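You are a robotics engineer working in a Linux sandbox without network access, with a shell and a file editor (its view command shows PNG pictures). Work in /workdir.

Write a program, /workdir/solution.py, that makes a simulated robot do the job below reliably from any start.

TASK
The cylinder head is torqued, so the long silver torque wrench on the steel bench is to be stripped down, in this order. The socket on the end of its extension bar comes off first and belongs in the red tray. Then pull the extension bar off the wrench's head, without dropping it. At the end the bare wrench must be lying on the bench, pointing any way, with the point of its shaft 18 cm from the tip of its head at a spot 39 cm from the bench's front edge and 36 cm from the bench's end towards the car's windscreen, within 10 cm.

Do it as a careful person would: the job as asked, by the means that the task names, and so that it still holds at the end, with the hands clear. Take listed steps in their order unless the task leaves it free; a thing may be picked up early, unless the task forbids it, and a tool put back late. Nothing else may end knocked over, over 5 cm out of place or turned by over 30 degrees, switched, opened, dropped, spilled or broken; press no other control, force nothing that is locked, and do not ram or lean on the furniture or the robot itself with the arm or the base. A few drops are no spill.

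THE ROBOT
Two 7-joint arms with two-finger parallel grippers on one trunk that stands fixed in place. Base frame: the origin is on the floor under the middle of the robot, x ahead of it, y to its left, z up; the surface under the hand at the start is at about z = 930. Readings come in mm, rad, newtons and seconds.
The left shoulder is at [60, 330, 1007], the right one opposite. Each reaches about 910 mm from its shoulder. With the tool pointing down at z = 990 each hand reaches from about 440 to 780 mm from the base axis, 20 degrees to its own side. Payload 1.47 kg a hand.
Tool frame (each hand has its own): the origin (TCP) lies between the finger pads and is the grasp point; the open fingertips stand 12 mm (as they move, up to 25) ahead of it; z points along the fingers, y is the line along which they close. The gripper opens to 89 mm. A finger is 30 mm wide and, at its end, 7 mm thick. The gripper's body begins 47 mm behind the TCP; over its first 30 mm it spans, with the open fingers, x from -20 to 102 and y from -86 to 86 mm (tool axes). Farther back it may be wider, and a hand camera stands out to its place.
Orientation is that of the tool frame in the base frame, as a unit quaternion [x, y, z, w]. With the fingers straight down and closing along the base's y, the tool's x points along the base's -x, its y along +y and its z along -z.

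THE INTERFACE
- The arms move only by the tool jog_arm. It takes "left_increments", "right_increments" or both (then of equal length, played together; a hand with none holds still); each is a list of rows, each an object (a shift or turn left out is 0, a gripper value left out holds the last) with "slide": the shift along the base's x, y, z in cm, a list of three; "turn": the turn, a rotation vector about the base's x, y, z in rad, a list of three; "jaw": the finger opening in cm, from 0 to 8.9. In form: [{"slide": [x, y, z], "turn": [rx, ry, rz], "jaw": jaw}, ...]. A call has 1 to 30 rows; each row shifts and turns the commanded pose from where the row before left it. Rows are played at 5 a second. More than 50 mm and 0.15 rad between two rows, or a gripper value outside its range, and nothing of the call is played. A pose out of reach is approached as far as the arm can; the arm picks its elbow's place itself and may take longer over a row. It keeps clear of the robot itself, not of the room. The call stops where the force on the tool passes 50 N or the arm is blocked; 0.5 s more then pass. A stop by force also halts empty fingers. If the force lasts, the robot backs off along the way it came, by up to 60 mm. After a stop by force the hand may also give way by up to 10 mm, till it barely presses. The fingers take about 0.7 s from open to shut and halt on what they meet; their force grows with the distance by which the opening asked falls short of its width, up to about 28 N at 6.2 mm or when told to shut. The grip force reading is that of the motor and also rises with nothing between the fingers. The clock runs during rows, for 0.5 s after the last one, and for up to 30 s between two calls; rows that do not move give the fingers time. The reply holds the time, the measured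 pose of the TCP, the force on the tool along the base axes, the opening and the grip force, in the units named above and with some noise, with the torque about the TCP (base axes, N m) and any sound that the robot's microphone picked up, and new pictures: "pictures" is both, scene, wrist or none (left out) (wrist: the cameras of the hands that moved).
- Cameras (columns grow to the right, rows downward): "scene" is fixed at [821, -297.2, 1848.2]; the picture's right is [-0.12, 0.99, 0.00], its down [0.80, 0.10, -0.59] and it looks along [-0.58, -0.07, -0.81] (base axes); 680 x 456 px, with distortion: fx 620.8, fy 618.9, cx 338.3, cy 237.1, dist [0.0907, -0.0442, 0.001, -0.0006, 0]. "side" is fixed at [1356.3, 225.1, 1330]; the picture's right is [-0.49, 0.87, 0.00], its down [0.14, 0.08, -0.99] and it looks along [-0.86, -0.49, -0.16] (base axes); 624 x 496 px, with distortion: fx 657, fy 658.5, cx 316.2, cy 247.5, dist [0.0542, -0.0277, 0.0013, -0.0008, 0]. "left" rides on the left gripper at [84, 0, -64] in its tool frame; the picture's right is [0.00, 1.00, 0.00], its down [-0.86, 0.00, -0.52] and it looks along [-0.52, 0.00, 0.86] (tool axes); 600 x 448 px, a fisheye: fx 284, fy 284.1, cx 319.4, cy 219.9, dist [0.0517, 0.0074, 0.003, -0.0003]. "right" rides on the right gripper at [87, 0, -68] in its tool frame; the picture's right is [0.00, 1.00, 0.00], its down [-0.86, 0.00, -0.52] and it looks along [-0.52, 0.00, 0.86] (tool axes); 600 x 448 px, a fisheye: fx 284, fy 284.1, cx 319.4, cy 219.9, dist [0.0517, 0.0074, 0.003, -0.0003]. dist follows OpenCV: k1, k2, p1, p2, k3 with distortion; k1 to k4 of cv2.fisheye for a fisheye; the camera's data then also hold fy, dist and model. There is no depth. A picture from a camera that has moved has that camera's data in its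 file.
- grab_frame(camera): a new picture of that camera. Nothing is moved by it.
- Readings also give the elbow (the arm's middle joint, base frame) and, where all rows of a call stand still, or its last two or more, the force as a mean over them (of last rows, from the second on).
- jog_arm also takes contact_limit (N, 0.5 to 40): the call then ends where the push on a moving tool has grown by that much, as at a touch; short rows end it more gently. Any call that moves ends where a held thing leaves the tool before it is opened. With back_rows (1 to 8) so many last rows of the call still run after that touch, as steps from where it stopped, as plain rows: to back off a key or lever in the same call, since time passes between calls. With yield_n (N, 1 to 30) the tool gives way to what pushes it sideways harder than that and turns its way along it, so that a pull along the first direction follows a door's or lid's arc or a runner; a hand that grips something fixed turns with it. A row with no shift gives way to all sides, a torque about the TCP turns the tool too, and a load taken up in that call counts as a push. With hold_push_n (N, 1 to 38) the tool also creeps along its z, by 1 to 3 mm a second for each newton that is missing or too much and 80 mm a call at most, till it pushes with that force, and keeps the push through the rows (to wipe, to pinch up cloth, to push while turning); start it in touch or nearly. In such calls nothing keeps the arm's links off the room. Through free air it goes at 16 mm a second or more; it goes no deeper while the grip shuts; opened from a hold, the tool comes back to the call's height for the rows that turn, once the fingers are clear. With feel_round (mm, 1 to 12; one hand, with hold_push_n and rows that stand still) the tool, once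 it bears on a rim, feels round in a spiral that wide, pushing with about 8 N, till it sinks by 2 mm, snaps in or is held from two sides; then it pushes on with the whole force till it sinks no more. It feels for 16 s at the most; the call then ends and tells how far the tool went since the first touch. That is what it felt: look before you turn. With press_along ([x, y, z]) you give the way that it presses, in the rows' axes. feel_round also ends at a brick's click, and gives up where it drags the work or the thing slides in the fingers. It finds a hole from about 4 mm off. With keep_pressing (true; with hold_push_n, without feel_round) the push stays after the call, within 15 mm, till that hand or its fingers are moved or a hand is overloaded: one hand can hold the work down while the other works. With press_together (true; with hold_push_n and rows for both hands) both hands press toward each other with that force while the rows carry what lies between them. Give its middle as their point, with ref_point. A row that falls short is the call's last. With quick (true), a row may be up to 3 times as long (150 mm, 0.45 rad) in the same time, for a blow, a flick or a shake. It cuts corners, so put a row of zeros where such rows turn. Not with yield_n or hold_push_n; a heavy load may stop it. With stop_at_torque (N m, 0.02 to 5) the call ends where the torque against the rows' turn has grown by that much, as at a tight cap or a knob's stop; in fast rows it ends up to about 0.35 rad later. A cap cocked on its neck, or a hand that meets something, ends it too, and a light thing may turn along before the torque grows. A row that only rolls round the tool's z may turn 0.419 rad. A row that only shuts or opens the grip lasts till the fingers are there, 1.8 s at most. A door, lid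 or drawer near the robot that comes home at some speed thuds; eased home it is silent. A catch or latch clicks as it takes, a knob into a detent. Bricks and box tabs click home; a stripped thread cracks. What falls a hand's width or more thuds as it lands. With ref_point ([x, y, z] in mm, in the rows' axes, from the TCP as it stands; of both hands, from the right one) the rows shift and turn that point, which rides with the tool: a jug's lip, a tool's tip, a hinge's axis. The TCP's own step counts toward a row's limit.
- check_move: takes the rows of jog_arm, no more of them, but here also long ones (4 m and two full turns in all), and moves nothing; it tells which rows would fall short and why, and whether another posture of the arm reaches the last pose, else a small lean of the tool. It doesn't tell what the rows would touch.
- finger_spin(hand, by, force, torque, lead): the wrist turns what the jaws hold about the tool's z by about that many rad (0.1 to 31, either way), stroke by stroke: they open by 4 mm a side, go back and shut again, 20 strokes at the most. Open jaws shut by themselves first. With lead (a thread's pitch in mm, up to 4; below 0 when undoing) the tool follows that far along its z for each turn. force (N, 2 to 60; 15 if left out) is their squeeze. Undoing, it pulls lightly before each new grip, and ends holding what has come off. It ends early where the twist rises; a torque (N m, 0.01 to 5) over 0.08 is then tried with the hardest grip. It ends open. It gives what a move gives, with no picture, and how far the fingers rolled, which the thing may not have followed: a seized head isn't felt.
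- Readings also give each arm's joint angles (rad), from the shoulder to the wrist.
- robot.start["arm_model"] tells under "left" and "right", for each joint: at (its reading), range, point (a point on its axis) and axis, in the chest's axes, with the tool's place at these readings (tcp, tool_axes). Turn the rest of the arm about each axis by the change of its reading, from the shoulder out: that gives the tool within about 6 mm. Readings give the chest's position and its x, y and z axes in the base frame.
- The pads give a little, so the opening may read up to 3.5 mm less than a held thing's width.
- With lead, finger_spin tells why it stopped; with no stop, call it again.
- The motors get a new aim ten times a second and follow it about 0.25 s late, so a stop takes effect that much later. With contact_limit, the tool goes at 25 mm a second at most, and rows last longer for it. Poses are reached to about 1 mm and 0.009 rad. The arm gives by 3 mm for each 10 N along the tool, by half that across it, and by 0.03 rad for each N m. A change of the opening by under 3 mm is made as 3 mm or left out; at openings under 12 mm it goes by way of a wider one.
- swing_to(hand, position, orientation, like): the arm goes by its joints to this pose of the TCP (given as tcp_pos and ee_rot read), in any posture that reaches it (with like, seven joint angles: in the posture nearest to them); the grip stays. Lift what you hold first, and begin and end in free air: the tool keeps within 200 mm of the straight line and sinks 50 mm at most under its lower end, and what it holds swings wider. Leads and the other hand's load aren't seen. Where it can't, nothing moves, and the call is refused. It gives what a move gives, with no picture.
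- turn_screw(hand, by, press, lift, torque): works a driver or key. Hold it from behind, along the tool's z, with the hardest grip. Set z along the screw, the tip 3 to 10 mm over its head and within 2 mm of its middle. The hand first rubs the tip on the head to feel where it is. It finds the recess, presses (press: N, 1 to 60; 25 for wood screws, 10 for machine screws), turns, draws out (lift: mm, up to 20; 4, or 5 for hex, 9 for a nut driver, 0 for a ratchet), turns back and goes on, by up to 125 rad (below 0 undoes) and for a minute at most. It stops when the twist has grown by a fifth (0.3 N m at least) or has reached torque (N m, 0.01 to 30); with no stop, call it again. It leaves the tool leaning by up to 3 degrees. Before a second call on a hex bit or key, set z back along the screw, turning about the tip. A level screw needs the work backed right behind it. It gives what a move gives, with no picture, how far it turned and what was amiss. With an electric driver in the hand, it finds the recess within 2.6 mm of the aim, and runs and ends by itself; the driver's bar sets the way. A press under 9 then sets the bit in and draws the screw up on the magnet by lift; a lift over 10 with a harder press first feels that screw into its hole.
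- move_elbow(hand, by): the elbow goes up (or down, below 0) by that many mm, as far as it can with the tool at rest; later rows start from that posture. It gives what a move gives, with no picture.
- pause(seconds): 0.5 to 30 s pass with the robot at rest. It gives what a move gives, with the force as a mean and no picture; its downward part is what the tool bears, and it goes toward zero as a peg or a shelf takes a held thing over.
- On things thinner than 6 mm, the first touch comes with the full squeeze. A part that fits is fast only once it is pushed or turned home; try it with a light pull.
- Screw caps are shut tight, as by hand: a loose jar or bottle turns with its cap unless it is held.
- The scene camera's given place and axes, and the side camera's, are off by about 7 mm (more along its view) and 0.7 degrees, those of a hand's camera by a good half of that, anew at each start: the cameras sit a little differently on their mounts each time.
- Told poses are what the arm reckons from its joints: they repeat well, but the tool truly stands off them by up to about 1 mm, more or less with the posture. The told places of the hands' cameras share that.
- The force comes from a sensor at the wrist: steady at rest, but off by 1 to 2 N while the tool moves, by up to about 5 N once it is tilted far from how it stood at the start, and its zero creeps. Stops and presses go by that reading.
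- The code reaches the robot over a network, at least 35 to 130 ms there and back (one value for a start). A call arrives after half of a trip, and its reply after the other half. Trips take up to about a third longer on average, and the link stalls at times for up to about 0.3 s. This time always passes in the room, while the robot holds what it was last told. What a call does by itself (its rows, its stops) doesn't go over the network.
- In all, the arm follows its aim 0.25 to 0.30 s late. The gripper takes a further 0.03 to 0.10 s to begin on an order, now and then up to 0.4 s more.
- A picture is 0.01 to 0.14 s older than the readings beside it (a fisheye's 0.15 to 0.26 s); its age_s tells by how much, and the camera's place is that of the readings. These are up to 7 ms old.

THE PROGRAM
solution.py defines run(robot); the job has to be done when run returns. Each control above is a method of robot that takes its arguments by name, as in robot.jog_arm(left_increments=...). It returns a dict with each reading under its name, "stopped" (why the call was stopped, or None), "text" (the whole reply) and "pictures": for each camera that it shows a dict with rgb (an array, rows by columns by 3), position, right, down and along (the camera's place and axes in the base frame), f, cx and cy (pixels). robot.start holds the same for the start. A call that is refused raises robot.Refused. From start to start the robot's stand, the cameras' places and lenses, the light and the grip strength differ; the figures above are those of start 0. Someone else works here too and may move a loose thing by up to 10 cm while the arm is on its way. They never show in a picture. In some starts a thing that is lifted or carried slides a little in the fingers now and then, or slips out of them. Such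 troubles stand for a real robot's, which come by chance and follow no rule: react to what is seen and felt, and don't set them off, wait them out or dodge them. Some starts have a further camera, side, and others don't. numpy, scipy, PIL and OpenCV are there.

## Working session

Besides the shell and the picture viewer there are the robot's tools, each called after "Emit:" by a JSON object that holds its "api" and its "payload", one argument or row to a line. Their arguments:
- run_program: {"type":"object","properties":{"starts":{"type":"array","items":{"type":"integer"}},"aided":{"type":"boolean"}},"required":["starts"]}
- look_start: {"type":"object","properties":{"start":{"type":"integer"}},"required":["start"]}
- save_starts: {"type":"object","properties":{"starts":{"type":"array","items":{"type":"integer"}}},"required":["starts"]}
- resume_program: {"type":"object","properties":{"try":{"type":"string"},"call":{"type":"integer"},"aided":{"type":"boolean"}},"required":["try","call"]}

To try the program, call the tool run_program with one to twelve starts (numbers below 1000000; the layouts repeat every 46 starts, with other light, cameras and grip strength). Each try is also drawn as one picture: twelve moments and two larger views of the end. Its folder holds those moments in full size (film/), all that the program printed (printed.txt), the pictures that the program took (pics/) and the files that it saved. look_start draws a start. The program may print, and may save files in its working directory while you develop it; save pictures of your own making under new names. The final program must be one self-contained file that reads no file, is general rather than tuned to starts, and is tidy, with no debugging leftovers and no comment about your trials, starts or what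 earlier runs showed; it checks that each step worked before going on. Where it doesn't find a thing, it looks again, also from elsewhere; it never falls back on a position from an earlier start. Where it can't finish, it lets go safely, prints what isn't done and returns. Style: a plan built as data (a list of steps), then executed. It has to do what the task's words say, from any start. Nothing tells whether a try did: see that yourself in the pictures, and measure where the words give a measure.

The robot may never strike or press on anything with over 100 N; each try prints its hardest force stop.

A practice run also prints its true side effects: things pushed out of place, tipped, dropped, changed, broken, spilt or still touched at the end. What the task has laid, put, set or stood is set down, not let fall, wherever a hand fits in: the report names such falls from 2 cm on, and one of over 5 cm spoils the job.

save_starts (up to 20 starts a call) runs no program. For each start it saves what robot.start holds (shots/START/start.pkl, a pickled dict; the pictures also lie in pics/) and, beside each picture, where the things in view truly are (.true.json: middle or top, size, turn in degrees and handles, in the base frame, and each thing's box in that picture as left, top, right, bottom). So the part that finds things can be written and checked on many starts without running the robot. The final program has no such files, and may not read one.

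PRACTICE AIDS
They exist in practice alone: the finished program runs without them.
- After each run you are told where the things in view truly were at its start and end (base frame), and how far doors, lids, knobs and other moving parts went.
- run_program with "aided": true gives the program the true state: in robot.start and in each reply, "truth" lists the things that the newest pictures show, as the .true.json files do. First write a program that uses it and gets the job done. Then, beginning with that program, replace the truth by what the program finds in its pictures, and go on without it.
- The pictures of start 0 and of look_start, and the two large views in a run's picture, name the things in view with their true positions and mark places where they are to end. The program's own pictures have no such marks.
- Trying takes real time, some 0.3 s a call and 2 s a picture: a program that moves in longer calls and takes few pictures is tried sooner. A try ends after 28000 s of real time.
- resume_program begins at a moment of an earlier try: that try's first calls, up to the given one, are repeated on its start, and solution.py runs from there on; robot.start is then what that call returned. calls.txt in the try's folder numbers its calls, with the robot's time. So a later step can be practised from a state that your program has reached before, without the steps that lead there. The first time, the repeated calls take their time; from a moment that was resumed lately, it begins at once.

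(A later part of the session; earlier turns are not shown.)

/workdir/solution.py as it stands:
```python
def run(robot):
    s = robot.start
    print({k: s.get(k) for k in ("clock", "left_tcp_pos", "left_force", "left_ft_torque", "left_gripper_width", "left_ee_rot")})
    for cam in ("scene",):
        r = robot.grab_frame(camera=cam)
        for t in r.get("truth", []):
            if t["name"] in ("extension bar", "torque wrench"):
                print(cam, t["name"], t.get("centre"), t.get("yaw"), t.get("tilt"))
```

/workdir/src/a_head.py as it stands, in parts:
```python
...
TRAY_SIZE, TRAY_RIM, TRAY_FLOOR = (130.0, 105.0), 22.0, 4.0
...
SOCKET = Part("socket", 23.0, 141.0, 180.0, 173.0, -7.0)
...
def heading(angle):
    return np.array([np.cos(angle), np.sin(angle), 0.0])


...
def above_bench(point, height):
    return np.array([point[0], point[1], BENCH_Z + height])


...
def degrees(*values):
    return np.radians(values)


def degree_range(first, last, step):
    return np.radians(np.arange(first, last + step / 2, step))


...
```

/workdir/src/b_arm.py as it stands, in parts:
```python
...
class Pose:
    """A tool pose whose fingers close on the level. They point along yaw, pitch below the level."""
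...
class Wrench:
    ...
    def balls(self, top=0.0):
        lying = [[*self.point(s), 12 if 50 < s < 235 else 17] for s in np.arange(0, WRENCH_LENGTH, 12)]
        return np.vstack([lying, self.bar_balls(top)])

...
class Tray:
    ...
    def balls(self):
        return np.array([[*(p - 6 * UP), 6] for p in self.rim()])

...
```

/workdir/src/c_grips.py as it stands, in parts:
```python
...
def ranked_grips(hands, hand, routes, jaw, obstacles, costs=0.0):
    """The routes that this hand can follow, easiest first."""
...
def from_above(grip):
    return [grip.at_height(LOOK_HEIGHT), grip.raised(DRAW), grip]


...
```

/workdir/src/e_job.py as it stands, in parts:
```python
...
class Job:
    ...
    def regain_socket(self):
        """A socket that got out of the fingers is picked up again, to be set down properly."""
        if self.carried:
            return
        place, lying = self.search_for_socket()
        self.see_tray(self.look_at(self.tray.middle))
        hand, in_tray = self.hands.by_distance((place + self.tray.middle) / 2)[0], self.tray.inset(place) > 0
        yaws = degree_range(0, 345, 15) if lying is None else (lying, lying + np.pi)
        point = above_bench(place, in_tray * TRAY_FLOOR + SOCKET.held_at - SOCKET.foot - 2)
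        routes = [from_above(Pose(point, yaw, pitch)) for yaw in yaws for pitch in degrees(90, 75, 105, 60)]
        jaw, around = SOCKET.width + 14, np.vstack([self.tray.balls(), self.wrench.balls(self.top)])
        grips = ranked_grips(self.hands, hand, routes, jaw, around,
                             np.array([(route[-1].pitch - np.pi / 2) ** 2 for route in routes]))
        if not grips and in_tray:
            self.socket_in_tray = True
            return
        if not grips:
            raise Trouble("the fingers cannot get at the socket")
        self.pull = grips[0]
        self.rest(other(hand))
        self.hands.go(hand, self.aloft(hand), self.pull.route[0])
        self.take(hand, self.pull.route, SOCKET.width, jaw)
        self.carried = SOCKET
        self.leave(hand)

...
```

```bash
cd /workdir && cat src/d_eyes.py
```

```text
# ---------------------------------------------------------------- seeing

def edges_of(light, typical):
    """Steps and thin lines as complex numbers: the size (0 to 1) is the strength, the angle twice the normal's."""
    dx, dy, dxx, dyy, dxy = (cv2.Sobel(light, cv2.CV_32F, *order) for order in ((1, 0), (0, 1), (2, 0), (0, 2), (1, 1)))
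    energy = ((dx + 1j * dy) / 8) ** 2 + 0.16 * (dxx - dyy + 2j * dxy) * (dxx + dyy)
    return energy / (np.abs(energy) + typical ** 2)


def blurred(image, sigma):
    return cv2.GaussianBlur(np.asarray(image, np.float32), (0, 0), sigma)


class View:
    """A wrist picture, with what the robot itself hides masked out."""

    def __init__(self, picture, hand, hands):
        self.hand = hand
        self.told = np.array([picture[key] for key in ("position", "right", "down", "along")], float)
        self.remount(np.zeros(6))
        self.focal, self.centre = np.array([[picture["f"], picture["fy"]], [picture["cx"], picture["cy"]]])
        self.lens = np.array([*picture["dist"][::-1], 1.0])
        rgb = blurred(picture["rgb"], 0.8) + 10
        self.light = np.log(rgb.mean(2))
        self.redness = np.log(rgb[..., 0] / rgb[..., 1:].max(2))
        self.seen = self.unhidden(hands)
        self.edges = edges_of(self.light, 0.06)

    def remount(self, error):
        """Allow for the camera's shift and turn on its mount, given in its own axes."""
        self.position = self.told[0] + error[:3] @ self.told[1:]
        self.axes = Rotation.from_rotvec(error[3:]).as_matrix() @ self.told[1:]

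    def on_bench(self, rays):
        """Where rays, given in the camera's axes, meet the bench."""
        rays = rays @ self.axes
        return self.position + rays * (BENCH_Z - self.position[2]) / rays[:, 2:]

    def bent(self, angle):
        return angle * np.polyval(self.lens, angle ** 2)

    def project(self, points):
        local = (points - self.position) @ self.axes.T
        aside = np.hypot(local[..., 0], local[..., 1]) + 1e-6
        angle = np.minimum(np.arctan2(aside, local[..., 2]), 1.6)
        return self.centre + self.focal * local[..., :2] * (self.bent(angle) / aside)[..., None]

    def unhidden(self, hands):
        rows, columns = self.light.shape
        pixels = np.stack(np.meshgrid(np.arange(1.5, columns, 4), np.arange(1.5, rows, 4)), -1)
        pixels = (pixels - self.centre) / self.focal
        aside, angles = np.linalg.norm(pixels, axis=2, keepdims=True), np.linspace(0, 1.6, 50)
        angle = np.interp(aside, self.bent(angles), angles)
        rays = np.concatenate([np.sin(angle) * pixels / aside, np.cos(angle)], 2) @ self.axes
        hidden = angle[..., 0] > 1.06
        for hand in HANDS:
            pose = hands.pose(hand)
            for box in hand_boxes(hands.width(hand)) + [[-4], [4]] - (self.position - pose.pos) @ pose.axes:
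                reach = box[:, None, None] / (rays @ pose.axes + 1e-9)
                enters, leaves = reach.min(0).max(2), reach.max(0).min(2)
                hidden |= (0 < enters) & (enters < leaves)
            for ball in hands.arms[hand].balls(hands.joints(hand))[6:]:
                offset = ball[:3] - self.position
                hidden |= rays @ offset > np.sqrt(max(offset @ offset - (ball[3] + 10) ** 2, 0))
        seen = cv2.resize(np.float32(~hidden), (columns, rows), interpolation=cv2.INTER_NEAREST)
        return cv2.erode(seen, np.ones((7, 7)), borderValue=0)

    def sample(self, image, points):
        """The image's values at a table of points."""
        return cv2.remap(image, self.project(points).astype(np.float32), None, cv2.INTER_LINEAR)


def level_grid(middle, size, height, step):
    run = np.arange(-size / 2, size / 2 + 1, step)
    return above_bench(middle, height) + np.stack([*np.meshgrid(run, run), np.zeros((len(run),) * 2)], -1)


def mottling_matches(views, bench, middle):
    """For each two views that overlap: their rays to the same specks of the bench's mottling."""
    step, sheets, matches = 2.0, [], []
    points = level_grid(middle, 900, 0, step)
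    for view in views:
        light = view.sample(view.light, points)
        detail = blurred(light, 1.2) - blurred(light, 6)
        sheet = np.uint8(np.clip(128 + 40 * detail / np.sqrt(blurred(detail ** 2, 8) + 1e-5), 0, 255))
        steep = np.linalg.norm(points - view.position, axis=2) < 1.6 * (view.position[2] - BENCH_Z)
        bare = (bench.inset(points) > 0) & (blurred(detail ** 2, 3) < 0.01)
        usable = (view.sample(view.seen, points) > 0.99) & steep & bare
        sheets.append((view, sheet, cv2.erode(np.uint8(usable), np.ones((21, 21)), borderValue=0)))
    for (a, sheet_a, usable_a), (b, sheet_b, usable_b) in combinations(sheets, 2):
        here = 16 * np.argwhere((usable_a & usable_b)[::16, ::16])[:, ::-1].astype(np.float32)
        if len(here):
            there = cv2.calcOpticalFlowPyrLK(sheet_a, sheet_b, here, None, winSize=(31, 31), maxLevel=2)[0]
            back = cv2.calcOpticalFlowPyrLK(sheet_b, sheet_a, there, None, winSize=(31, 31), maxLevel=2)[0]
            sure = (np.linalg.norm(back - here, axis=1) < 0.5) & (np.linalg.norm(there - here, axis=1) < 15)
            here, there = (points[0, 0] + step * np.pad(place[sure], ((0, 0), (0, 1))) for place in (here, there))
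            matches.append((a, (here - a.position) @ a.axes.T, b, (there - b.position) @ b.axes.T))
    return matches


def mount_errors(views, bench, middle):
    """How each hand's camera sits on its mount: so that all views agree on the bench's mottling."""
    matches, usual = mottling_matches(views, bench, middle), np.array([3.0] * 3 + [0.006] * 3)

    def mismatch(errors, soft):
        """The gaps count as angles, so that drawing the cameras nearer gains nothing; wide ones count less."""
        for view in views:
            view.remount(usual * errors.reshape(2, 6)[HANDS.index(view.hand)])
        gaps = np.concatenate([[], *((a.on_bench(rays_a) - b.on_bench(rays_b))[:, :2].ravel()
                                     / (a.position[2] + b.position[2] - 2 * BENCH_Z)
                                     for a, rays_a, b, rays_b in matches)])
        return np.concatenate([np.sign(gaps) * soft * np.sqrt(np.log1p((800 * gaps / soft) ** 2)), errors])

    errors = np.zeros(12)
    for soft in (5.0, 1.0):
        errors = optimize.least_squares(mismatch, errors, args=(soft,), bounds=(-5, 5)).x
    mismatch(errors, soft)
    return dict(zip(HANDS, usual * errors.reshape(2, 6)))


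class Chart:
    """A square of the bench's level as several views show it together, at one height."""

    def __init__(self, views, middle, size, height, step):
        self.step, self.points = step, level_grid(middle, size, height, step)
        weights = edges = busy = red = 0.0
        for view in views:
            steepness = (view.position[2] - BENCH_Z - height) / np.linalg.norm(view.position - self.points, axis=2)
            weight = (view.sample(view.seen, self.points) > 0.99) * steepness ** 2
            own = edges_of(view.sample(view.light, self.points), 0.025 * step)
            weights += weight
            edges += weight * own
            busy += weight * np.abs(own) ** 2
            red += weight * np.clip((view.sample(view.redness, self.points) - 0.12) / 0.15, 0, 1)
        self.seen = np.float32(weights > 0.15)
        self.edges, self.busy, self.red = (layer / (weights + 0.05) for layer in (edges, busy, red))

    def turned(self, image, yaw):
        """The image with its rows along yaw."""
        middle = (np.array(image.shape) - 1) / 2
        return cv2.warpAffine(np.float32(image), cv2.getRotationMatrix2D(middle, np.degrees(yaw), 1), image.shape)

    def lines(self, yaw):
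        """How much each place shows an edge along yaw, and not across it; turned likewise."""
        return self.turned(-(self.edges * np.exp(-2j * yaw)).real, yaw)

    def mean(self, image, along, across):
        """For each place of a turned image, the mean over a rectangle given by its offsets in mm."""
        (left, right), (top, bottom) = (np.round(np.divide(span, self.step)).astype(int) for span in (along, across))
        size = (right - left + 1, bottom - top + 1)
        whole = cv2.boxFilter(image, -1, size, anchor=(0, 0), borderType=cv2.BORDER_CONSTANT)
        return cv2.warpAffine(whole, np.float32([[1, 0, -left], [0, 1, -top]]), image.shape, flags=cv2.INTER_NEAREST)

    def best(self, yaws, score):
        """The highest score over all places and yaws, with its place and yaw."""
        found = (-np.inf, None, None)
        for yaw in yaws:
            _, value, _, place = cv2.minMaxLoc(score(yaw))
            if value > found[0]:
                along, across = self.step * (np.array(place) - (len(self.points) - 1) / 2)
                found = (value, self.points.mean((0, 1)) + along * heading(yaw) + across * left_of(yaw), yaw)
        return found


def find_bench(views):
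    """The top's outline. Seen from the front, which faces the robot, the windscreen's end is on the right."""
    chart, (length, depth) = Chart(views, (450, 0), 2600, 0, 6.0), BENCH_SIZE

    def outline(yaw):
        lines = chart.lines(yaw)
        ends = sum(chart.mean(lines, (0, depth), (y - 6, y + 6)) for y in (0, length))
        return ends - sum(chart.mean(lines, (x - 6, x + 6), (0, length)) for x in (0, depth))

    score, corner, yaw = chart.best(degree_range(-90, 89, 1), outline)
    note('bench', score)
    return Bench(corner, yaw) if score > 0.6 else None


def find_tray(views, bench, near, within):
    chart = Chart(views, near, 2 * within + 250, TRAY_RIM - 4, 4.0)
    red = (2 * chart.red * (bench.inset(chart.points) > -30) - 1) * chart.seen

    def rectangle(yaw):
        image, halves = chart.turned(red, yaw), [np.divide(TRAY_SIZE, 2) + margin for margin in (-2, 2, 24)]
        inside, rim, wider = (chart.mean(image, (-a, a), (-b, b)) for a, b in halves)
        return inside - (wider * halves[2].prod() - rim * halves[1].prod()) / (halves[2].prod() - halves[1].prod())

    score, middle, yaw = chart.best(degree_range(0, 176, 4), rectangle)
    note('tray', score)
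    return Tray(above_bench(middle, 0), yaw) if score > 0.7 else None


def find_shaft(views, bench, tray, near, within):
    """A straight stripe of edges as long as the wrench, by its middle and direction."""
    chart = Chart(views, near, 2 * within + WRENCH_LENGTH + 100, SHAFT_HEIGHT, 4.0)
    chart.edges *= (bench.inset(chart.points) > 18) & (tray.inset(chart.points) < -10)
    cuts = np.linspace(-0.5, 0.5, 5) * (WRENCH_LENGTH + HEAD_RADIUS)

    def stripe(yaw):
        lines = chart.lines(yaw)
        beside = np.maximum(chart.mean(lines, (-50, 50), (-56, -32)), chart.mean(lines, (-50, 50), (32, 56)))
        lines = chart.mean(lines, (0, 0), (-12, 12)) - np.maximum(beside, 0)
        parts = np.array([chart.mean(lines, span, (0, 0)) for span in zip(cuts, cuts[1:])])
        return parts.mean(0) + parts.min(0)

    score, middle, yaw = chart.best(degree_range(0, 178, 2), stripe)
    note('shaft', score)
    return (middle, yaw) if score > 0.35 else None


# An outline has a row for each of its points: the place, the tangent, and +1 for an edge or -1 for none.

def line_outline(start, end, count, sign=1):
    places = start + (end - start) * (np.arange(count)[:, None] + 0.5) / count
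    return np.column_stack([places, np.tile([*unit(end - start), sign], (count, 1))])


def rod_outline(start, end, radius, eye, count):
    side = radius * unit(np.cross(end - start, start - eye))
    return np.vstack([line_outline(start + way, end + way, count) for way in (side, -side)])


def ring_outline(middle, radius, angles):
    return np.array([[*(middle + radius * heading(angle)), *left_of(angle), 1] for angle in angles])


def part_outline(part, foot, eye):
    """A part that stands upright with its lower end at foot."""
    top, all_round = foot + (part.top - part.foot) * UP, degree_range(0, 340, 20)
    if part is SOCKET:
        return np.vstack([rod_outline(foot, top, part.width / 2, eye, 6), ring_outline(top, part.width / 2, all_round),
                          ring_outline(top, 9, all_round)])
    return np.vstack([rod_outline(foot, foot + 24 * UP, 12, eye, 3),
                      rod_outline(foot + 32 * UP, top - 16 * UP, part.width / 2, eye, 12)])


def face_outline(wrench, corners):
    """A flat face on top of the wrench, by the corners (along, across) of one of its halves."""
    middle = (wrench.point(along, BAR.foot) for along in (corners[0][0] + 12, corners[-1][0] - 8))
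    lines = [line_outline(*middle, 6, -1)]
    for side in left_of(wrench.yaw) * [[1], [-1]]:
        points = [wrench.point(along, BAR.foot) + across * side for along, across in corners]
        lines += [line_outline(a, b, 2 + int(np.linalg.norm(b - a) / 16)) for a, b in zip(points, points[1:])]
    return np.vstack(lines)


def head_outline(wrench, parts, eye):
    return np.vstack([ring_outline(wrench.point(0, BAR.foot), 19, wrench.yaw + degree_range(90, 270, 15)),
                      face_outline(wrench, [(3, 19), (32, 13.5), (48, 8.5), (48, 0)]),
                      *(part_outline(part, wrench.point(0, part.foot), eye) for part in parts)])


def wrench_outline(wrench, parts, eye):
    return np.vstack([head_outline(wrench, parts, eye),
                      rod_outline(wrench.point(52), wrench.point(238), SHAFT_WIDTH / 2, eye, 6),
                      rod_outline(wrench.point(52), wrench.point(238), 3, eye, 4),
                      face_outline(wrench, [(242, 0), (242, 10.5), (325, 10.5), (325, 0)]),
                      rod_outline(wrench.point(352, 17), wrench.point(438, 17), 15, eye, 3)])


def agreement(views, outline, pivot, moves, blur):
    """How well the views' edges follow an outline, for each move (x, y, turn about the pivot) of it."""
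    total, count = 0.0, 0.0
    for view in views:
        points, tangents, signs = np.hsplit(outline(view.position), [3, 6])
        running = (view.project(points + tangents) - view.project(points)) @ [1, 1j]
        normal, weight = -signs[:, 0] * np.exp(2j * np.angle(running)), np.minimum(np.abs(running), 1.0)
        spread = max(blur * view.focal[0] / np.linalg.norm(pivot - view.position), 0.3)
        layers = blurred(np.dstack([view.edges.real, view.edges.imag, view.seen]) * view.seen[..., None], spread)
        shifts = moves[:, None] * [1, 1, 0] + moves[:, None, 2:] * np.cross(UP, points - pivot)
        found = view.sample(layers, points + shifts)
        total += (found[..., 0] * normal.real + found[..., 1] * normal.imag) @ weight
        count += found[..., 2] @ weight + 0.2 * weight.sum()
    return total / count


def move_grid(yaw, along, across, turn):
    """Moves on a grid; each of its directions is given as (reach, step)."""
    runs = (np.arange(-reach, reach + step / 2, step) for reach, step in (along, across, turn))
    return np.stack(np.meshgrid(*runs), -1).reshape(-1, 3) @ [heading(yaw), left_of(yaw), UP]


def fit_wrench(views, wrench, parts, grids):
    """The wrench moved to where its outline fits best, and how well it fits."""
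    for blur, *grid in grids:
        moves = move_grid(wrench.yaw, *grid)
        scores = agreement(views, lambda eye: wrench_outline(wrench, parts, eye), wrench.drive, moves, blur)
        move = moves[scores.argmax()]
        wrench = Wrench(wrench.drive + move * [1, 1, 0], wrench.yaw + move[2])
    return scores.max(), wrench


# Search grids for fit_wrench: the blur, then (reach, step) along, across and in turn.
ROUGH = [(2.0, (90, 3), (21, 3), (0.07, 0.023))]
AROUND = [(1.5, (110, 2.5), (110, 2.5), (0, 1)), (0.5, (2.5, 0.5), (2.5, 0.5), (0, 1))]
CLOSE = [(1.0, (6, 1.5), (6, 1.5), (0.03, 0.01)), (0.5, (1.5, 0.5), (1.5, 0.5), (0.01, 0.003))]


def find_wrench(views, bench, tray, parts, near, within, pointing):
    """The wrench with its middle near a place; if it is known how it pointed, it is not taken as turned round."""
    shaft = find_shaft(views, bench, tray, near, within)
    if shaft is None:
        return None
    middle, yaw = shaft
    ways = [way for way in (yaw, yaw + np.pi) if pointing is None or np.cos(way - pointing) >= 0]
    guesses = [Wrench(above_bench(middle - (WRENCH_LENGTH / 2 + 10) * heading(way), 0), way) for way in ways]
    score, wrench = max((fit_wrench(views, guess, parts, ROUGH + CLOSE) for guess in guesses), key=lambda fit: fit[0])
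    note('wrench', score, wrench.drive[:2], np.degrees(wrap(wrench.yaw)))
    return wrench if score > 0.25 else None


def still_mounted(views, wrench, part):
    foot, moves = wrench.point(0, part.foot), move_grid(0, (4, 1), (4, 1), (0, 1))
    score = agreement(views, lambda eye: part_outline(part, foot, eye), foot, moves, 0.5).max()
    note('mounted', part.name, score)
    return score > (0.47 if part is SOCKET else 0.2)


def bar_lean(views, wrench):
    """The wrench balances on its head. This tells how far it has rolled to its left."""
    moves = move_grid(wrench.yaw, (2, 1), (4, 1), (0, 1))

    def fit(lean):
        start, end = wrench.on_bar(63, lean), wrench.on_bar(140, lean)
        scores = agreement(views, lambda eye: rod_outline(start, end, BAR.width / 2, eye, 12), wrench.drive, moves, 0.5)
        return scores.max() - 0.3 * abs(lean)

    note('leans', np.round([fit(lean) for lean in degree_range(-36, 36, 3)], 2))
    return max(degree_range(-36, 36, 3), key=fit)


def solid(chart):
    """Where a chart shows a thing, not just the bench's stains and mottling."""
    disc = cv2.getStructuringElement(cv2.MORPH_ELLIPSE, (7, 7))
    return cv2.morphologyEx(blurred(chart.busy, 2), cv2.MORPH_OPEN, disc)


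def find_clutter(views, middle, size):
    """Points of the bench's level that are taken by something, or are not in view."""
    chart = Chart(views, middle, size, 6, 3.0)
    return chart.points[::2, ::2][((solid(chart) > 0.33) | (chart.seen == 0))[::2, ::2]]


def find_changes(before, after, bench):
    """The places on the bench where something has come to lie, the plainest first."""
    old, new = (Chart(views, bench.middle, 1450, 15, 3.0) for views in (before, after))
    gain = (solid(new) - cv2.dilate(solid(old), np.ones((5, 5)))) * (bench.inset(new.points) > 5) * old.seen
    places = []
    while gain.max() > 0.25 and len(places) < 4:
        places.append(new.points[np.unravel_index(gain.argmax(), gain.shape)])
        note('change', gain.max(), places[-1])
        gain[np.linalg.norm(new.points - places[-1], axis=2) < 60] = 0
    return places


def find_standing_socket(views, near, within):
    foot, moves = above_bench(near, TRAY_FLOOR / 2), move_grid(0, (within, 2), (within, 2), (0, 1))
    scores = agreement(views, lambda eye: part_outline(SOCKET, foot, eye), foot, moves, 1.0)
    note('standing', scores.max())
    return (above_bench(foot + moves[scores.argmax()], 0), None) if scores.max() > 0.47 else None


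def find_lying_socket(views, near, within):
    """A short grey stripe of edges that does not go on at either end."""
    chart = Chart(views, near, 2 * within + 100, 17, 1.5)
    grey = (1 - chart.red) * (np.linalg.norm(chart.points - above_bench(near, 17), axis=2) < within + 25)

    def stripe(yaw):
        lines = chart.lines(yaw)
        beyond = np.maximum(*(chart.mean(np.maximum(lines, 0), span, (-10, 10)) for span in ((-45, -25), (25, 45))))
        return chart.mean(lines * chart.turned(grey, yaw), (-18, 18), (-10, 10)) - beyond

    score, middle, yaw = chart.best(degree_range(0, 175, 5), stripe)
    note('lying', score, middle, yaw)
    return (above_bench(middle, 0), yaw) if score > 0.35 else None


def find_socket(views, near, within):
    """The loose socket's place and, if it lies, its yaw."""
    return find_standing_socket(views, near, within) or find_lying_socket(views, near, within)
```

```bash
cd /workdir && cat build.sh faults.txt src/x_fault.py src/x_dev.py; ls runs
```

```text
#!/bin/sh
cd /workdir
cat src/a_head.py src/b_arm.py src/c_grips.py $(ls src/d_eyes.py 2>/dev/null) src/e_job.py $( [ -n "$1" ] && echo src/x_$1.py ) > solution.py
{0:("socket slip",0.4),1:("socket slip",0.5),2:("tip wrench",3,"study_wrench",0.3),5:("tip wrench",3,"study_wrench",-0.3),
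 3:("pull slip",1),4:("pull slip",2),6:("bar slip",0.4),7:("wrench slip",0.5),8:("wrench slip",0.3),
 9:("fake tray",2,"put_socket",60,-30),11:("move wrench",3,"line_up",90,-30,0),10:("move wrench",3,"line_up",60,70,10)}


# ---------------- dev only
import pickle, time
KNOWN = {}
LOG = []
_out = open("dev.txt", "w")
np.set_printoptions(precision=2, suppress=True, linewidth=200)
def note(*a):
    print(*[round(float(x), 2) if isinstance(x, (float, np.floating)) else x for x in a], file=_out, flush=True)

def dev_hook(job):
    play = job.hands.play
    def logged(rows, **options):
        r = play(rows, **options)
        t = job.hands.reading["text"]
        if "short" in t or r or "thud" in t:
            note("   REPLY", round(job.hands.reading["clock"]), [l[:400] for l in t.split("\n") if "short" in l or "stopped" in l or "thud" in l], {h: (job.hands.pose(h).pos, job.hands.width(h)) for h in rows})
        return r
    job.hands.play = logged
    hands = job.hands
    def seen(r):
        for t in r.get("truth", []):
            key = t["name"] if t["name"] != "cam bearing cap" else t["name"] + str(t["yaw"])
            if key in KNOWN and "centre" in t and np.linalg.norm(np.subtract(t["centre"], KNOWN[key]["centre"])) > 8 and t["name"] not in ("torque wrench grip", "old head bolt"):
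                note("   MOVED", round(hands.reading["clock"], 1), key, KNOWN[key]["centre"], "->", t["centre"], t.get("yaw"), t.get("tilt"))
            KNOWN[key] = t
    seen(hands.robot.start)
    def picture(hand):
        hands.reading = hands.robot.pause(seconds=0.5)
        r = hands.robot.grab_frame(camera=hand)
        p = r["pictures"][hand]
        seen(r)
        LOG.append({"hand": hand, "pic": {k: v for k, v in p.items()}, "truth": dict(KNOWN), "stack": job.top, "mounts": dict(job.mounts),
                    "reading": {k: v for k, v in hands.reading.items() if k not in ("pictures", "text")}})
        pickle.dump(LOG[-1], open(f"log{len(LOG) - 1:02d}.pkl", "wb"))
        note("   pic", len(LOG) - 1, hand)
        return p
    hands.picture = picture

def debug_grips(job):
    f = lambda g: (g.hand, np.degrees([wrap(g.pose.yaw - job.hands.arms[g.hand].azimuth(job.wrench.drive)), g.pose.pitch]).round(), round(g.cost, 2))
    note("grips", *f(job.steady), *f(job.pull))

import os, copy
_hook = dev_hook
START = int(os.getcwd().split("start")[-1]) if "start" in os.getcwd() else 0
FAULTS = eval(open("/workdir/faults.txt").read())
def dev_hook(job):
    _hook(job); hands = job.hands
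    fault = FAULTS.get(START); note("FAULT", fault)
    if not fault: return
    kind, *arg = fault
    state = {"armed": True}
    play = hands.play
    import inspect
    def within(name): return any(f.function == name for f in inspect.stack())
    def slip(hand, rows, share):
        own = rows[hand]; k = max(int(len(own) * share), 1)
        play({hand: own[:k] + [{"jaw": (hands.width(hand) + 8) / 10}, {}, {}]})
        play({hand: [{"slide": [0, 0, 3.5 if kind == "wrench slip" else 0]}]})
        play({hand: [{"jaw": 0}, {}, {}]}); note("SLIPPED")
        return "the held thing left the tool"
    def faulty(rows, **options):
        hand = list(rows)[0]
        if state["armed"]:
            if kind == "socket slip" and within("put_socket") and not within("set_down"):
                state["armed"] = False; return slip(hand, rows, arg[0])
            if kind == "bar slip" and within("stand_part"):
                state["armed"] = False; return slip(hand, rows, arg[0])
            if kind == "wrench slip" and within("carry_wrench") and hands.width(hand) < 25 and len(rows[hand]) > 5 and hands.pose(hand).pos[2] > 970:
                state["armed"] = False; return slip(hand, rows, arg[0])
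            if kind == "pull slip" and within("pull_apart") and len(job.mounted) == arg[0] and abs(hands.force(job.pull.hand)[2]) > 10:
                state["armed"] = False; h = job.pull.hand
                play({h: [{"jaw": 3.5}, {}, {}, {"slide": [0, 0, 3]}, {"slide": [0, 0, 3]}, {"jaw": 0}, {}, {"slide": [0, 0, 0]}]}); note("SLIPPED"); return None
        return play(rows, **options)
    hands.play = faulty
    def before(step, name, fn):
        acts = PLAN[step].actions; k = [a.__name__ for a in acts].index(name); a = acts[k]
        def wrapped(job):
            if state["armed"]:
                state["armed"] = False; fn()
            a(job)
        wrapped.__name__ = name; acts[k] = wrapped
    def move_wrench():
        stale, views = job.wrench, job.views
        place = replace(stale, yaw=stale.yaw + np.radians(arg[4])).marked_at(stale.point(MARK) + [arg[2], arg[3], 0])
        job.carry_wrench([place], [0.0]); job.rest(); job.wrench = stale; note("MOVED BY DEV")
    def fake_wrench():
        job.wrench = replace(job.wrench, drive=job.wrench.drive + [arg[2], arg[3], 0])
    def fake_tray():
        job.tray = replace(job.tray, middle=job.tray.middle + [arg[2], arg[3], 0])
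    def tip_wrench():
        w, part = job.wrench, job.mounted[-1]; hand = hands.by_distance(w.drive)[0]
        routes = [[job.aloft(hand), *from_above(Pose(w.on_bar(part.held_at, 0), yaw, pitch)), Pose(w.on_bar(part.held_at, arg[2]), yaw, pitch)]
                  for yaw in (w.yaw, w.yaw + np.pi) for pitch in degrees(50, 63, 76, 90, 104, 117, 130)]
        up, look, over, grip, aside = easiest(hands, hand, routes, OPEN, hands.balls(other(hand)))
        hands.go(hand, up, look, over); hands.go(hand, grip, stride=10.); hands.set_jaw(hand, part.width + 8); hands.go(hand, aside, stride=3.)
        hands.set_jaw(hand, OPEN); hands.go(hand, aside.raised(50), look); note("TIPPED BY DEV")
    if kind == "tip wrench": before(arg[0], arg[1], tip_wrench)
    if kind == "move wrench": before(arg[0], arg[1], move_wrench)
    if kind == "fake wrench": before(arg[0], arg[1], fake_wrench)
    if kind == "fake tray": before(arg[0], arg[1], fake_tray)


# ---------------- dev only
import pickle, time
KNOWN = {}
LOG = []
_out = open("dev.txt", "w")
np.set_printoptions(precision=2, suppress=True, linewidth=200)
def note(*a):
    print(*[round(float(x), 2) if isinstance(x, (float, np.floating)) else x for x in a], file=_out, flush=True)

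def dev_hook(job):
    play = job.hands.play
    def logged(rows, **options):
        r = play(rows, **options)
        t = job.hands.reading["text"]
        if "short" in t or r or "thud" in t:
            note("   REPLY", round(job.hands.reading["clock"]), [l[:400] for l in t.split("\n") if "short" in l or "stopped" in l or "thud" in l], {h: (job.hands.pose(h).pos, job.hands.width(h)) for h in rows})
        return r
    job.hands.play = logged
    hands = job.hands
    def seen(r):
        for t in r.get("truth", []):
            key = t["name"] if t["name"] != "cam bearing cap" else t["name"] + str(t["yaw"])
            if key in KNOWN and "centre" in t and np.linalg.norm(np.subtract(t["centre"], KNOWN[key]["centre"])) > 8 and t["name"] not in ("torque wrench grip", "old head bolt"):
                note("   MOVED", round(hands.reading["clock"], 1), key, KNOWN[key]["centre"], "->", t["centre"], t.get("yaw"), t.get("tilt"))
            KNOWN[key] = t
    seen(hands.robot.start)
    def picture(hand):
        hands.reading = hands.robot.pause(seconds=0.5)
        r = hands.robot.grab_frame(camera=hand)
        p = r["pictures"][hand]
        seen(r)
        LOG.append({"hand": hand, "pic": {k: v for k, v in p.items()}, "truth": dict(KNOWN), "stack": job.top, "mounts": dict(job.mounts),
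                    "reading": {k: v for k, v in hands.reading.items() if k not in ("pictures", "text")}})
        pickle.dump(LOG[-1], open(f"log{len(LOG) - 1:02d}.pkl", "wb"))
        note("   pic", len(LOG) - 1, hand)
        return p
    hands.picture = picture

def debug_grips(job):
    f = lambda g: (g.hand, np.degrees([wrap(g.pose.yaw - job.hands.arms[g.hand].azimuth(job.wrench.drive)), g.pose.pitch]).round(), round(g.cost, 2))
    note("grips", *f(job.steady), *f(job.pull))
003_start2
004_start2
005_start0
005_start1
005_start2
006_start1
007_start0
007_start1
007_start2
008_start10
008_start11
008_start12
008_start13
008_start14
008_start3
008_start4
008_start5
008_start6
008_start7
008_start8
008_start9
009_start5
010_start5
011_start100
011_start101
011_start102
012_start1006
012_start103
012_start104
012_start105
012_start2007
012_start271828
012_start30008
012_start3141
012_start400009
012_start51234
012_start777
012_start98765
013_start106
013_start107
013_start108
013_start109
013_start110
013_start111
014_start0
014_start1
014_start10
014_start11
014_start2
014_start3
014_start4
014_start5
014_start6
014_start7
014_start8
014_start9
015_start0
015_start1
015_start10
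015_start11
015_start2
015_start3
015_start4
015_start5
015_start6
015_start7
015_start8
015_start9
016_start0
016_start1
016_start10
016_start11
016_start2
016_start3
016_start4
016_start5
016_start6
016_start7
016_start8
016_start9
017_start6
018_start6
019_start6
020_start6
021_start0
021_start1
021_start10
021_start11
021_start2
021_start3
021_start4
021_start5
021_start6
021_start7
021_start8
021_start9
022_start0
022_start1
022_start10
022_start11
022_start2
022_start3
022_start4
022_start5
022_start6
022_start7
022_start8
022_start9
```

```bash
cd /workdir && python3 - <<'E'
p='src/e_job.py'; s=open(p).read()
old=s[s.index('        yaws = degree_range(0, 345, 15) if lying is None'):s.index('        if not grips and in_tray:')]
new='''        yaws, shifts = (degree_range(0, 345, 15), [0]) if lying is None else ((lying, lying + np.pi), [0, -8, 8, -16, 16])
        point = above_bench(place, in_tray * TRAY_FLOOR + SOCKET.held_at - SOCKET.foot - 2)
        choices = list(product(yaws, shifts, degrees(90, 75, 105, 60)))
        routes = [from_above(Pose(point + shift * heading(yaw), yaw, pitch)) for yaw, shift, pitch in choices]
        costs = np.array([(pitch - np.pi / 2) ** 2 + (shift / 16) ** 2 for _, shift, pitch in choices])
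        jaw, around = SOCKET.width + 12, np.vstack([self.tray.balls(), self.wrench.balls(self.top)])
        grips = ranked_grips(self.hands, hand, routes, jaw, around, costs)
'''
new=new.replace('''        yaws, shifts = (degree_range(0, 345, 15), [0]) if lying is None else ((lying, lying + np.pi), [0, -8, 8, -16, 16])
''','''        yaws = degree_range(0, 345, 15) if lying is None else (lying, lying + np.pi)
        shifts = (0,) if lying is None else (0, -8, 8, -16, 16)
''')
s=s.replace(old,new); open(p,'w').write(s)
E
cat > faults.txt <<'E'
{0:("socket slip",0.4),1:("socket slip",0.5),2:("socket slip",0.5),3:("socket slip",0.7),4:("socket slip",0.8),5:("socket slip",0.8),
 6:("socket slip",0.25),7:("socket slip",0.3),8:("socket slip",0.3)}
E
./build.sh fault && python3 -c "import ast;ast.parse(open('solution.py').read())" && grep -h -A3 -i "cannot get at" runs/022_*/printed.txt | head; cat summ2.py
```

```text
regain_socket: the fingers cannot get at the socket
regain_socket: the fingers cannot get at the socket
regain_socket: the fingers cannot get at the socket
regain_socket: the fingers cannot get at the socket
Not done: put the socket in the red tray; pull the extension bar off the wrench; lay the wrench at its spot; look the work over and take the hands clear
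import sys,glob,re,os
for d in sorted(glob.glob(f'/workdir/runs/{sys.argv[1]}_*'),key=os.path.getmtime):
    t=open(d+'/dev.txt').read() if os.path.exists(d+'/dev.txt') else ''
    g=lambda k:[l[len(k):].strip() for l in t.split('\n') if l.startswith(k)]
    print(d.split('_')[-1],'|',open(d+'/printed.txt').read().strip().replace('\n',' // ')[:400],'| peak',[p.split()[3] for p in g('pulled')],'down',[re.findall(r'(-?[\d.]+)\s*\]',p)[0] for p in g('set down')],'off',g('off spot')[-1:], 'short',t.count('out of reach'))
```

Emit:
{"api": "run_program", "payload": {
  "starts": [0,1,2,3,4,5],
  "aided": true
}}

```text
start 0: the program ran to its end; ended at 314 s after 177 calls; force stops 0; side effects: none; picture: runs/023_start0/film.png
truly, at the start (base frame, mm): extension bar middle [425.0, -426.0, 1024.0], turned -135.0 degrees; socket middle [425.0, -427.0, 1091.0], turned -135.0 degrees; red tray middle [230.0, -428.0, 941.0], turned -135.0 degrees; torque wrench middle [315.0, -534.0, 956.0], turned -135.0 degrees; steel bench middle top [389.0, -672.0, 930.0], turned -135.0 degrees; cam bearing cap middle [551.0, -629.0, 941.0], turned -126.0 degrees; cam bearing cap middle [499.0, -696.0, 941.0], turned -139.0 degrees; cam bearing cap middle [617.0, -575.0, 941.0], turned -149.0 degrees; cam bearing cap middle [436.0, -754.0, 941.0], turned -118.0 degrees; torque wrench grip middle [145.0, -704.0, 947.0], turned to 360.0 degrees (shut 0.0, open 2448.0)
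truly, at the end (base frame, mm): extension bar middle [366.0, -307.0, 992.0], turned -116.0 degrees; socket middle [233.0, -429.0, 946.0], turned 165.0 degrees; red tray middle [230.0, -428.0, 941.0], turned -135.0 degrees; torque wrench middle [408.0, -673.0, 956.0], turned -135.0 degrees; steel bench middle top [389.0, -672.0, 930.0], turned -135.0 degrees
truly, parts that move: torque wrench grip turns from 0 (shut) to 2448 (open) degrees: 360 at the start, 360 to 360 on the way, 360 at the end
put_socket: the held thing left the tool
The socket has slipped out of the fingers.
Done.

start 1: the program ran to its end; ended at 259 s after 175 calls; force stops 0; side effects: none; picture: runs/023_start1/film.png
truly, at the start (base frame, mm): extension bar middle [355.0, 495.0, 1024.0], turned -45.0 degrees; socket middle [356.0, 496.0, 1091.0], turned -45.0 degrees; red tray middle [357.0, 302.0, 941.0], turned -46.0 degrees; torque wrench middle [463.0, 386.0, 956.0], turned -45.0 degrees; steel bench middle top [601.0, 460.0, 930.0], turned -45.0 degrees
truly, at the end (base frame, mm): extension bar middle [357.0, 497.0, 1024.0], turned -45.0 degrees; socket middle [391.0, 421.0, 949.0], turned -106.0 degrees; red tray middle [351.0, 293.0, 941.0], turned -39.0 degrees; torque wrench middle [464.0, 387.0, 956.0], turned -45.0 degrees; steel bench middle top [601.0, 460.0, 930.0], turned -45.0 degrees
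truly, parts that move: torque wrench grip turns from 0 (shut) to 2448 (open) degrees: 360 at the start, 360 to 360 on the way, 360 at the end
put_socket: the held thing left the tool
The socket has slipped out of the fingers.
regain_socket: the fingers cannot get at the socket
regain_socket: the fingers cannot get at the socket
regain_socket: the fingers cannot get at the socket
regain_socket: the fingers cannot get at the socket
Not done: put the socket in the red tray; pull the extension bar off the wrench; lay the wrench at its spot; look the work over and take the hands clear

start 2: the program ran to its end; ended at 338 s after 192 calls; force stops 0; side effects: none; picture: runs/023_start2/film.png
truly, at the start (base frame, mm): extension bar middle [601.0, 49.0, 1024.0], turned -90.0 degrees; socket middle [602.0, 49.0, 1091.0], turned -90.0 degrees; red tray middle [465.0, -90.0, 941.0], turned -90.0 degrees; torque wrench middle [600.0, -105.0, 956.0], turned -90.0 degrees; steel bench middle top [750.0, -150.0, 930.0], turned -90.0 degrees; torque wrench grip middle [600.0, -346.0, 947.0], turned to 360.0 degrees (shut 0.0, open 2448.0)
truly, at the end (base frame, mm): extension bar middle [544.0, 169.0, 992.0], turned -82.0 degrees; socket middle [467.0, -90.0, 953.0], turned -108.0 degrees; red tray middle [465.0, -90.0, 941.0], turned -90.0 degrees; torque wrench middle [734.0, -151.0, 956.0], turned -102.0 degrees; steel bench middle top [750.0, -150.0, 930.0], turned -90.0 degrees
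truly, parts that move: torque wrench grip turns from 0 (shut) to 2448 (open) degrees: 360 at the start, 360 to 360 on the way, 360 at the end
put_socket: the held thing left the tool
The socket has slipped out of the fingers.
Done.

start 3: the program ran to its end; ended at 349 s after 186 calls; force stops 0; side effects: socket was dropped, not set down; picture: runs/023_start3/film.png
truly, at the start (base frame, mm): extension bar middle [425.0, -426.0, 1024.0], turned -135.0 degrees; socket middle [425.0, -427.0, 1091.0], turned -135.0 degrees; red tray middle [230.0, -428.0, 941.0], turned -135.0 degrees; torque wrench middle [315.0, -534.0, 956.0], turned -135.0 degrees; steel bench middle top [389.0, -672.0, 930.0], turned -135.0 degrees
truly, at the end (base frame, mm): extension bar middle [334.0, -337.0, 992.0], turned -121.0 degrees; socket middle [214.0, -468.0, 946.0], turned 165.0 degrees; red tray middle [213.0, -465.0, 941.0], turned -143.0 degrees; torque wrench middle [404.0, -684.0, 956.0], turned -135.0 degrees; steel bench middle top [389.0, -672.0, 930.0], turned -135.0 degrees
truly, parts that move: torque wrench grip turns from 0 (shut) to 2448 (open) degrees: 360 at the start, 360 to 360 on the way, 360 at the end
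put_socket: the held thing left the tool
The socket has slipped out of the fingers.
Done.

start 4: the program ran to its end; ended at 278 s after 161 calls; force stops 0; side effects: none; picture: runs/023_start4/film.png
truly, at the start (base frame, mm): extension bar middle [355.0, 495.0, 1024.0], turned -45.0 degrees; socket middle [356.0, 496.0, 1091.0], turned -45.0 degrees; red tray middle [358.0, 302.0, 941.0], turned -46.0 degrees; torque wrench middle [463.0, 386.0, 956.0], turned -45.0 degrees; steel bench middle top [601.0, 460.0, 930.0], turned -45.0 degrees
truly, at the end (base frame, mm): extension bar middle [236.0, 436.0, 992.0], turned -44.0 degrees; socket middle [375.0, 262.0, 945.0], turned 168.0 degrees; red tray middle [357.0, 302.0, 941.0], turned -46.0 degrees; torque wrench middle [602.0, 443.0, 956.0], turned -57.0 degrees; steel bench middle top [601.0, 460.0, 930.0], turned -45.0 degrees
truly, parts that move: torque wrench grip turns from 0 (shut) to 2448 (open) degrees: 360 at the start, 360 to 360.1 on the way, 360.1 at the end
put_socket: the held thing left the tool
The socket has slipped out of the fingers.
Done.

start 5: the program ran to its end; ended at 321 s after 191 calls; force stops 0; side effects: none; picture: runs/023_start5/film.png
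truly, at the start (base frame, mm): extension bar middle [601.0, 49.0, 1024.0], turned -90.0 degrees; socket middle [602.0, 49.0, 1091.0], turned -90.0 degrees; red tray middle [465.0, -90.0, 941.0], turned -90.0 degrees; torque wrench middle [600.0, -105.0, 956.0], turned -90.0 degrees; steel bench middle top [750.0, -150.0, 930.0], turned -90.0 degrees; torque wrench grip middle [600.0, -346.0, 947.0], turned to 360.0 degrees (shut 0.0, open 2448.0)
truly, at the end (base frame, mm): extension bar middle [665.0, 169.0, 992.0], turned -79.0 degrees; socket middle [466.0, -89.0, 946.0], turned -135.0 degrees; red tray middle [465.0, -90.0, 941.0], turned -90.0 degrees; torque wrench middle [718.0, -145.0, 956.0], turned -91.0 degrees; steel bench middle top [750.0, -150.0, 930.0], turned -90.0 degrees
truly, parts that move: torque wrench grip turns from 0 (shut) to 2448 (open) degrees: 360 at the start, 360 to 360.1 on the way, 360.1 at the end
put_socket: the held thing left the tool
The socket has slipped out of the fingers.
Done.
```

```bash
cd /workdir && grep -v "pic \|pull " runs/023_start3/dev.txt | sed -n 1,200p | cut -c1-260 | awk '/SLIPPED/{f=1} f' | head -70; echo ======; grep -v "pic \|pull " runs/023_start1/dev.txt | cut -c1-260 | awk '/SLIPPED/{f=1} f' | head -30
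```

```text
SLIPPED
-- 100 back_off
-- 100 regain_socket
   MOVED 110.3 socket [425.0, -427.0, 1091.0] -> [188.0, -490.0, 946.0] 144.0 90
   MOVED 110.3 red tray [230.0, -428.0, 941.0] -> [213.0, -465.0, 941.0] -143.0 0
change 0.58 [ 241.92 -395.21  945.  ]
change 0.57 [ 178.92 -515.21  945.  ]
change 0.34 [ 133.92 -473.21  945.  ]
standing 0.19
lying 0.15 [ 250.27 -379.85  947.  ] 3.05
standing 0.23
lying 0.54 [ 188.33 -487.49  947.  ] 0.96
tray 1.66
took 22.9 [-0.9  0.3 -0.1]
-- 177 put_socket
   MOVED 180.7 socket [188.0, -490.0, 946.0] -> [186.0, -570.0, 1071.0] 165.0 90
tray 1.67
   REPLY 186 ["stopped in row 13 (right hand): the force on the tool changed by as much as was asked; the commanded pose now lies on the row's line, as far along as the tool got"] {'right': (array([ 214. , -465.4,  963.7]), 22.9)}
set down True [-0.19 -0.48 -2.3 ] 22.9
-- 190 look_in_tray
   MOVED 196.4 socket [186.0, -570.0, 1071.0] -> [214.0, -468.0, 946.0] 165.0 90
tray 1.66
standing 0.25
lying 0.4 [ 210.63 -469.15  947.  ] 1.31
-- 196 back_off
-- 196 study_wrench
shaft 1.0
wrench 0.49 [ 425.24 -425.16] -135.37
-- 210 bring_within_reach
-- 210 set_upright
leans [-0.21 -0.19 -0.18 -0.16 -0.15 -0.15 -0.14 -0.12 -0.1  -0.1   0.09  0.31  0.61  0.51  0.21  0.01 -0.04 -0.08 -0.11 -0.13 -0.15 -0.16 -0.17 -0.19 -0.2 ]
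-- 210 choose_grips
grips left [18. 26.] 0.23 right [ 30. 102.] 0.02
-- 210 line_up
unmoved 3.16
-- 228 press_head
   REPLY 237 ["stopped in row 8 (left hand): the force on the tool changed by as much as was asked; the commanded pose now lies on the row's line, as far along as the tool got"] {'left': (array([ 389.1, -439.2,  985.6]), 0.0)}
pressed at [ 0.43 -0.27  0.16]
-- 237 grip_top_part
took 16.4 [-0.2 -0.6  0.2]
-- 242 pull_apart
pulled True 10.0 26.72 0 16.4
-- 259 back_off
-- 259 stand_part
stand at [ 335.24 -335.16 1024.  ]
   REPLY 265 ["stopped in row 12 (right hand): the force on the tool changed by as much as was asked; the commanded pose now lies on the row's line, as far along as the tool got"] {'right': (array([ 335.4, -335.6, 1024.2]), 16.4)}
set down True [ 0.16 -0.44  0.2 ] 16.4
-- 270 back_off
-- 270 study_wrench
   MOVED 277.6 extension bar [425.0, -426.0, 1024.0] -> [334.0, -337.0, 992.0] -121.0 0
shaft 0.98
wrench 0.54 [ 423.48 -425.51] -134.68
-- 288 check_spot
off spot 151.85
-- 288 lay_wrench_at_spot
carry right [ 291.28 -559.18  959.  ] [ 379.97 -706.96  999.  ] [405.32 405.32  90.  ]
unmoved 1.5
took 21.1 [ 0.1 -0.3  0.9]
lowered [ 379.9 -707.5  958.7] [-0.9 -0.1  2.5]
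-- 323 study_wrench
   MOVED 328.4 torque wrench [315.0, -536.0, 956.0] -> [404.0, -684.0, 956.0] -135.0 1
shaft 0.9
wrench 0.51 [ 512.78 -573.75] -134.8
-- 339 check_spot
off spot 21.66
-- 339 back_off
-- 339 look_in_tray
tray 1.65
standing 0.25
lying 0.41 [ 211.52 -467.74  947.  ] 1.31
======
SLIPPED
-- 89 back_off
-- 89 regain_socket
   MOVED 98.9 socket [356.0, 496.0, 1091.0] -> [391.0, 421.0, 949.0] -106.0 0
   MOVED 98.9 red tray [357.0, 302.0, 941.0] -> [351.0, 293.0, 941.0] -39.0 0
change 0.5 [386.36 415.77 945.  ]
change 0.32 [326.36 547.77 945.  ]
change 0.26 [353.36 340.77 945.  ]
change 0.25 [269.36 280.77 945.  ]
standing 0.6
tray 1.73
-- 133 back_off
-- 133 regain_socket
change 0.53 [386.36 415.77 945.  ]
change 0.29 [326.36 547.77 945.  ]
change 0.27 [353.36 340.77 945.  ]
standing 0.61
tray 1.73
-- 173 back_off
-- 173 regain_socket
change 0.52 [386.36 415.77 945.  ]
change 0.3 [326.36 547.77 945.  ]
change 0.26 [353.36 340.77 945.  ]
standing 0.62
tray 1.73
-- 215 back_off
-- 215 regain_socket
change 0.5 [386.36 415.77 945.  ]
change 0.3 [326.36 550.77 945.  ]
change 0.26 [353.36 340.77 945.  ]
```

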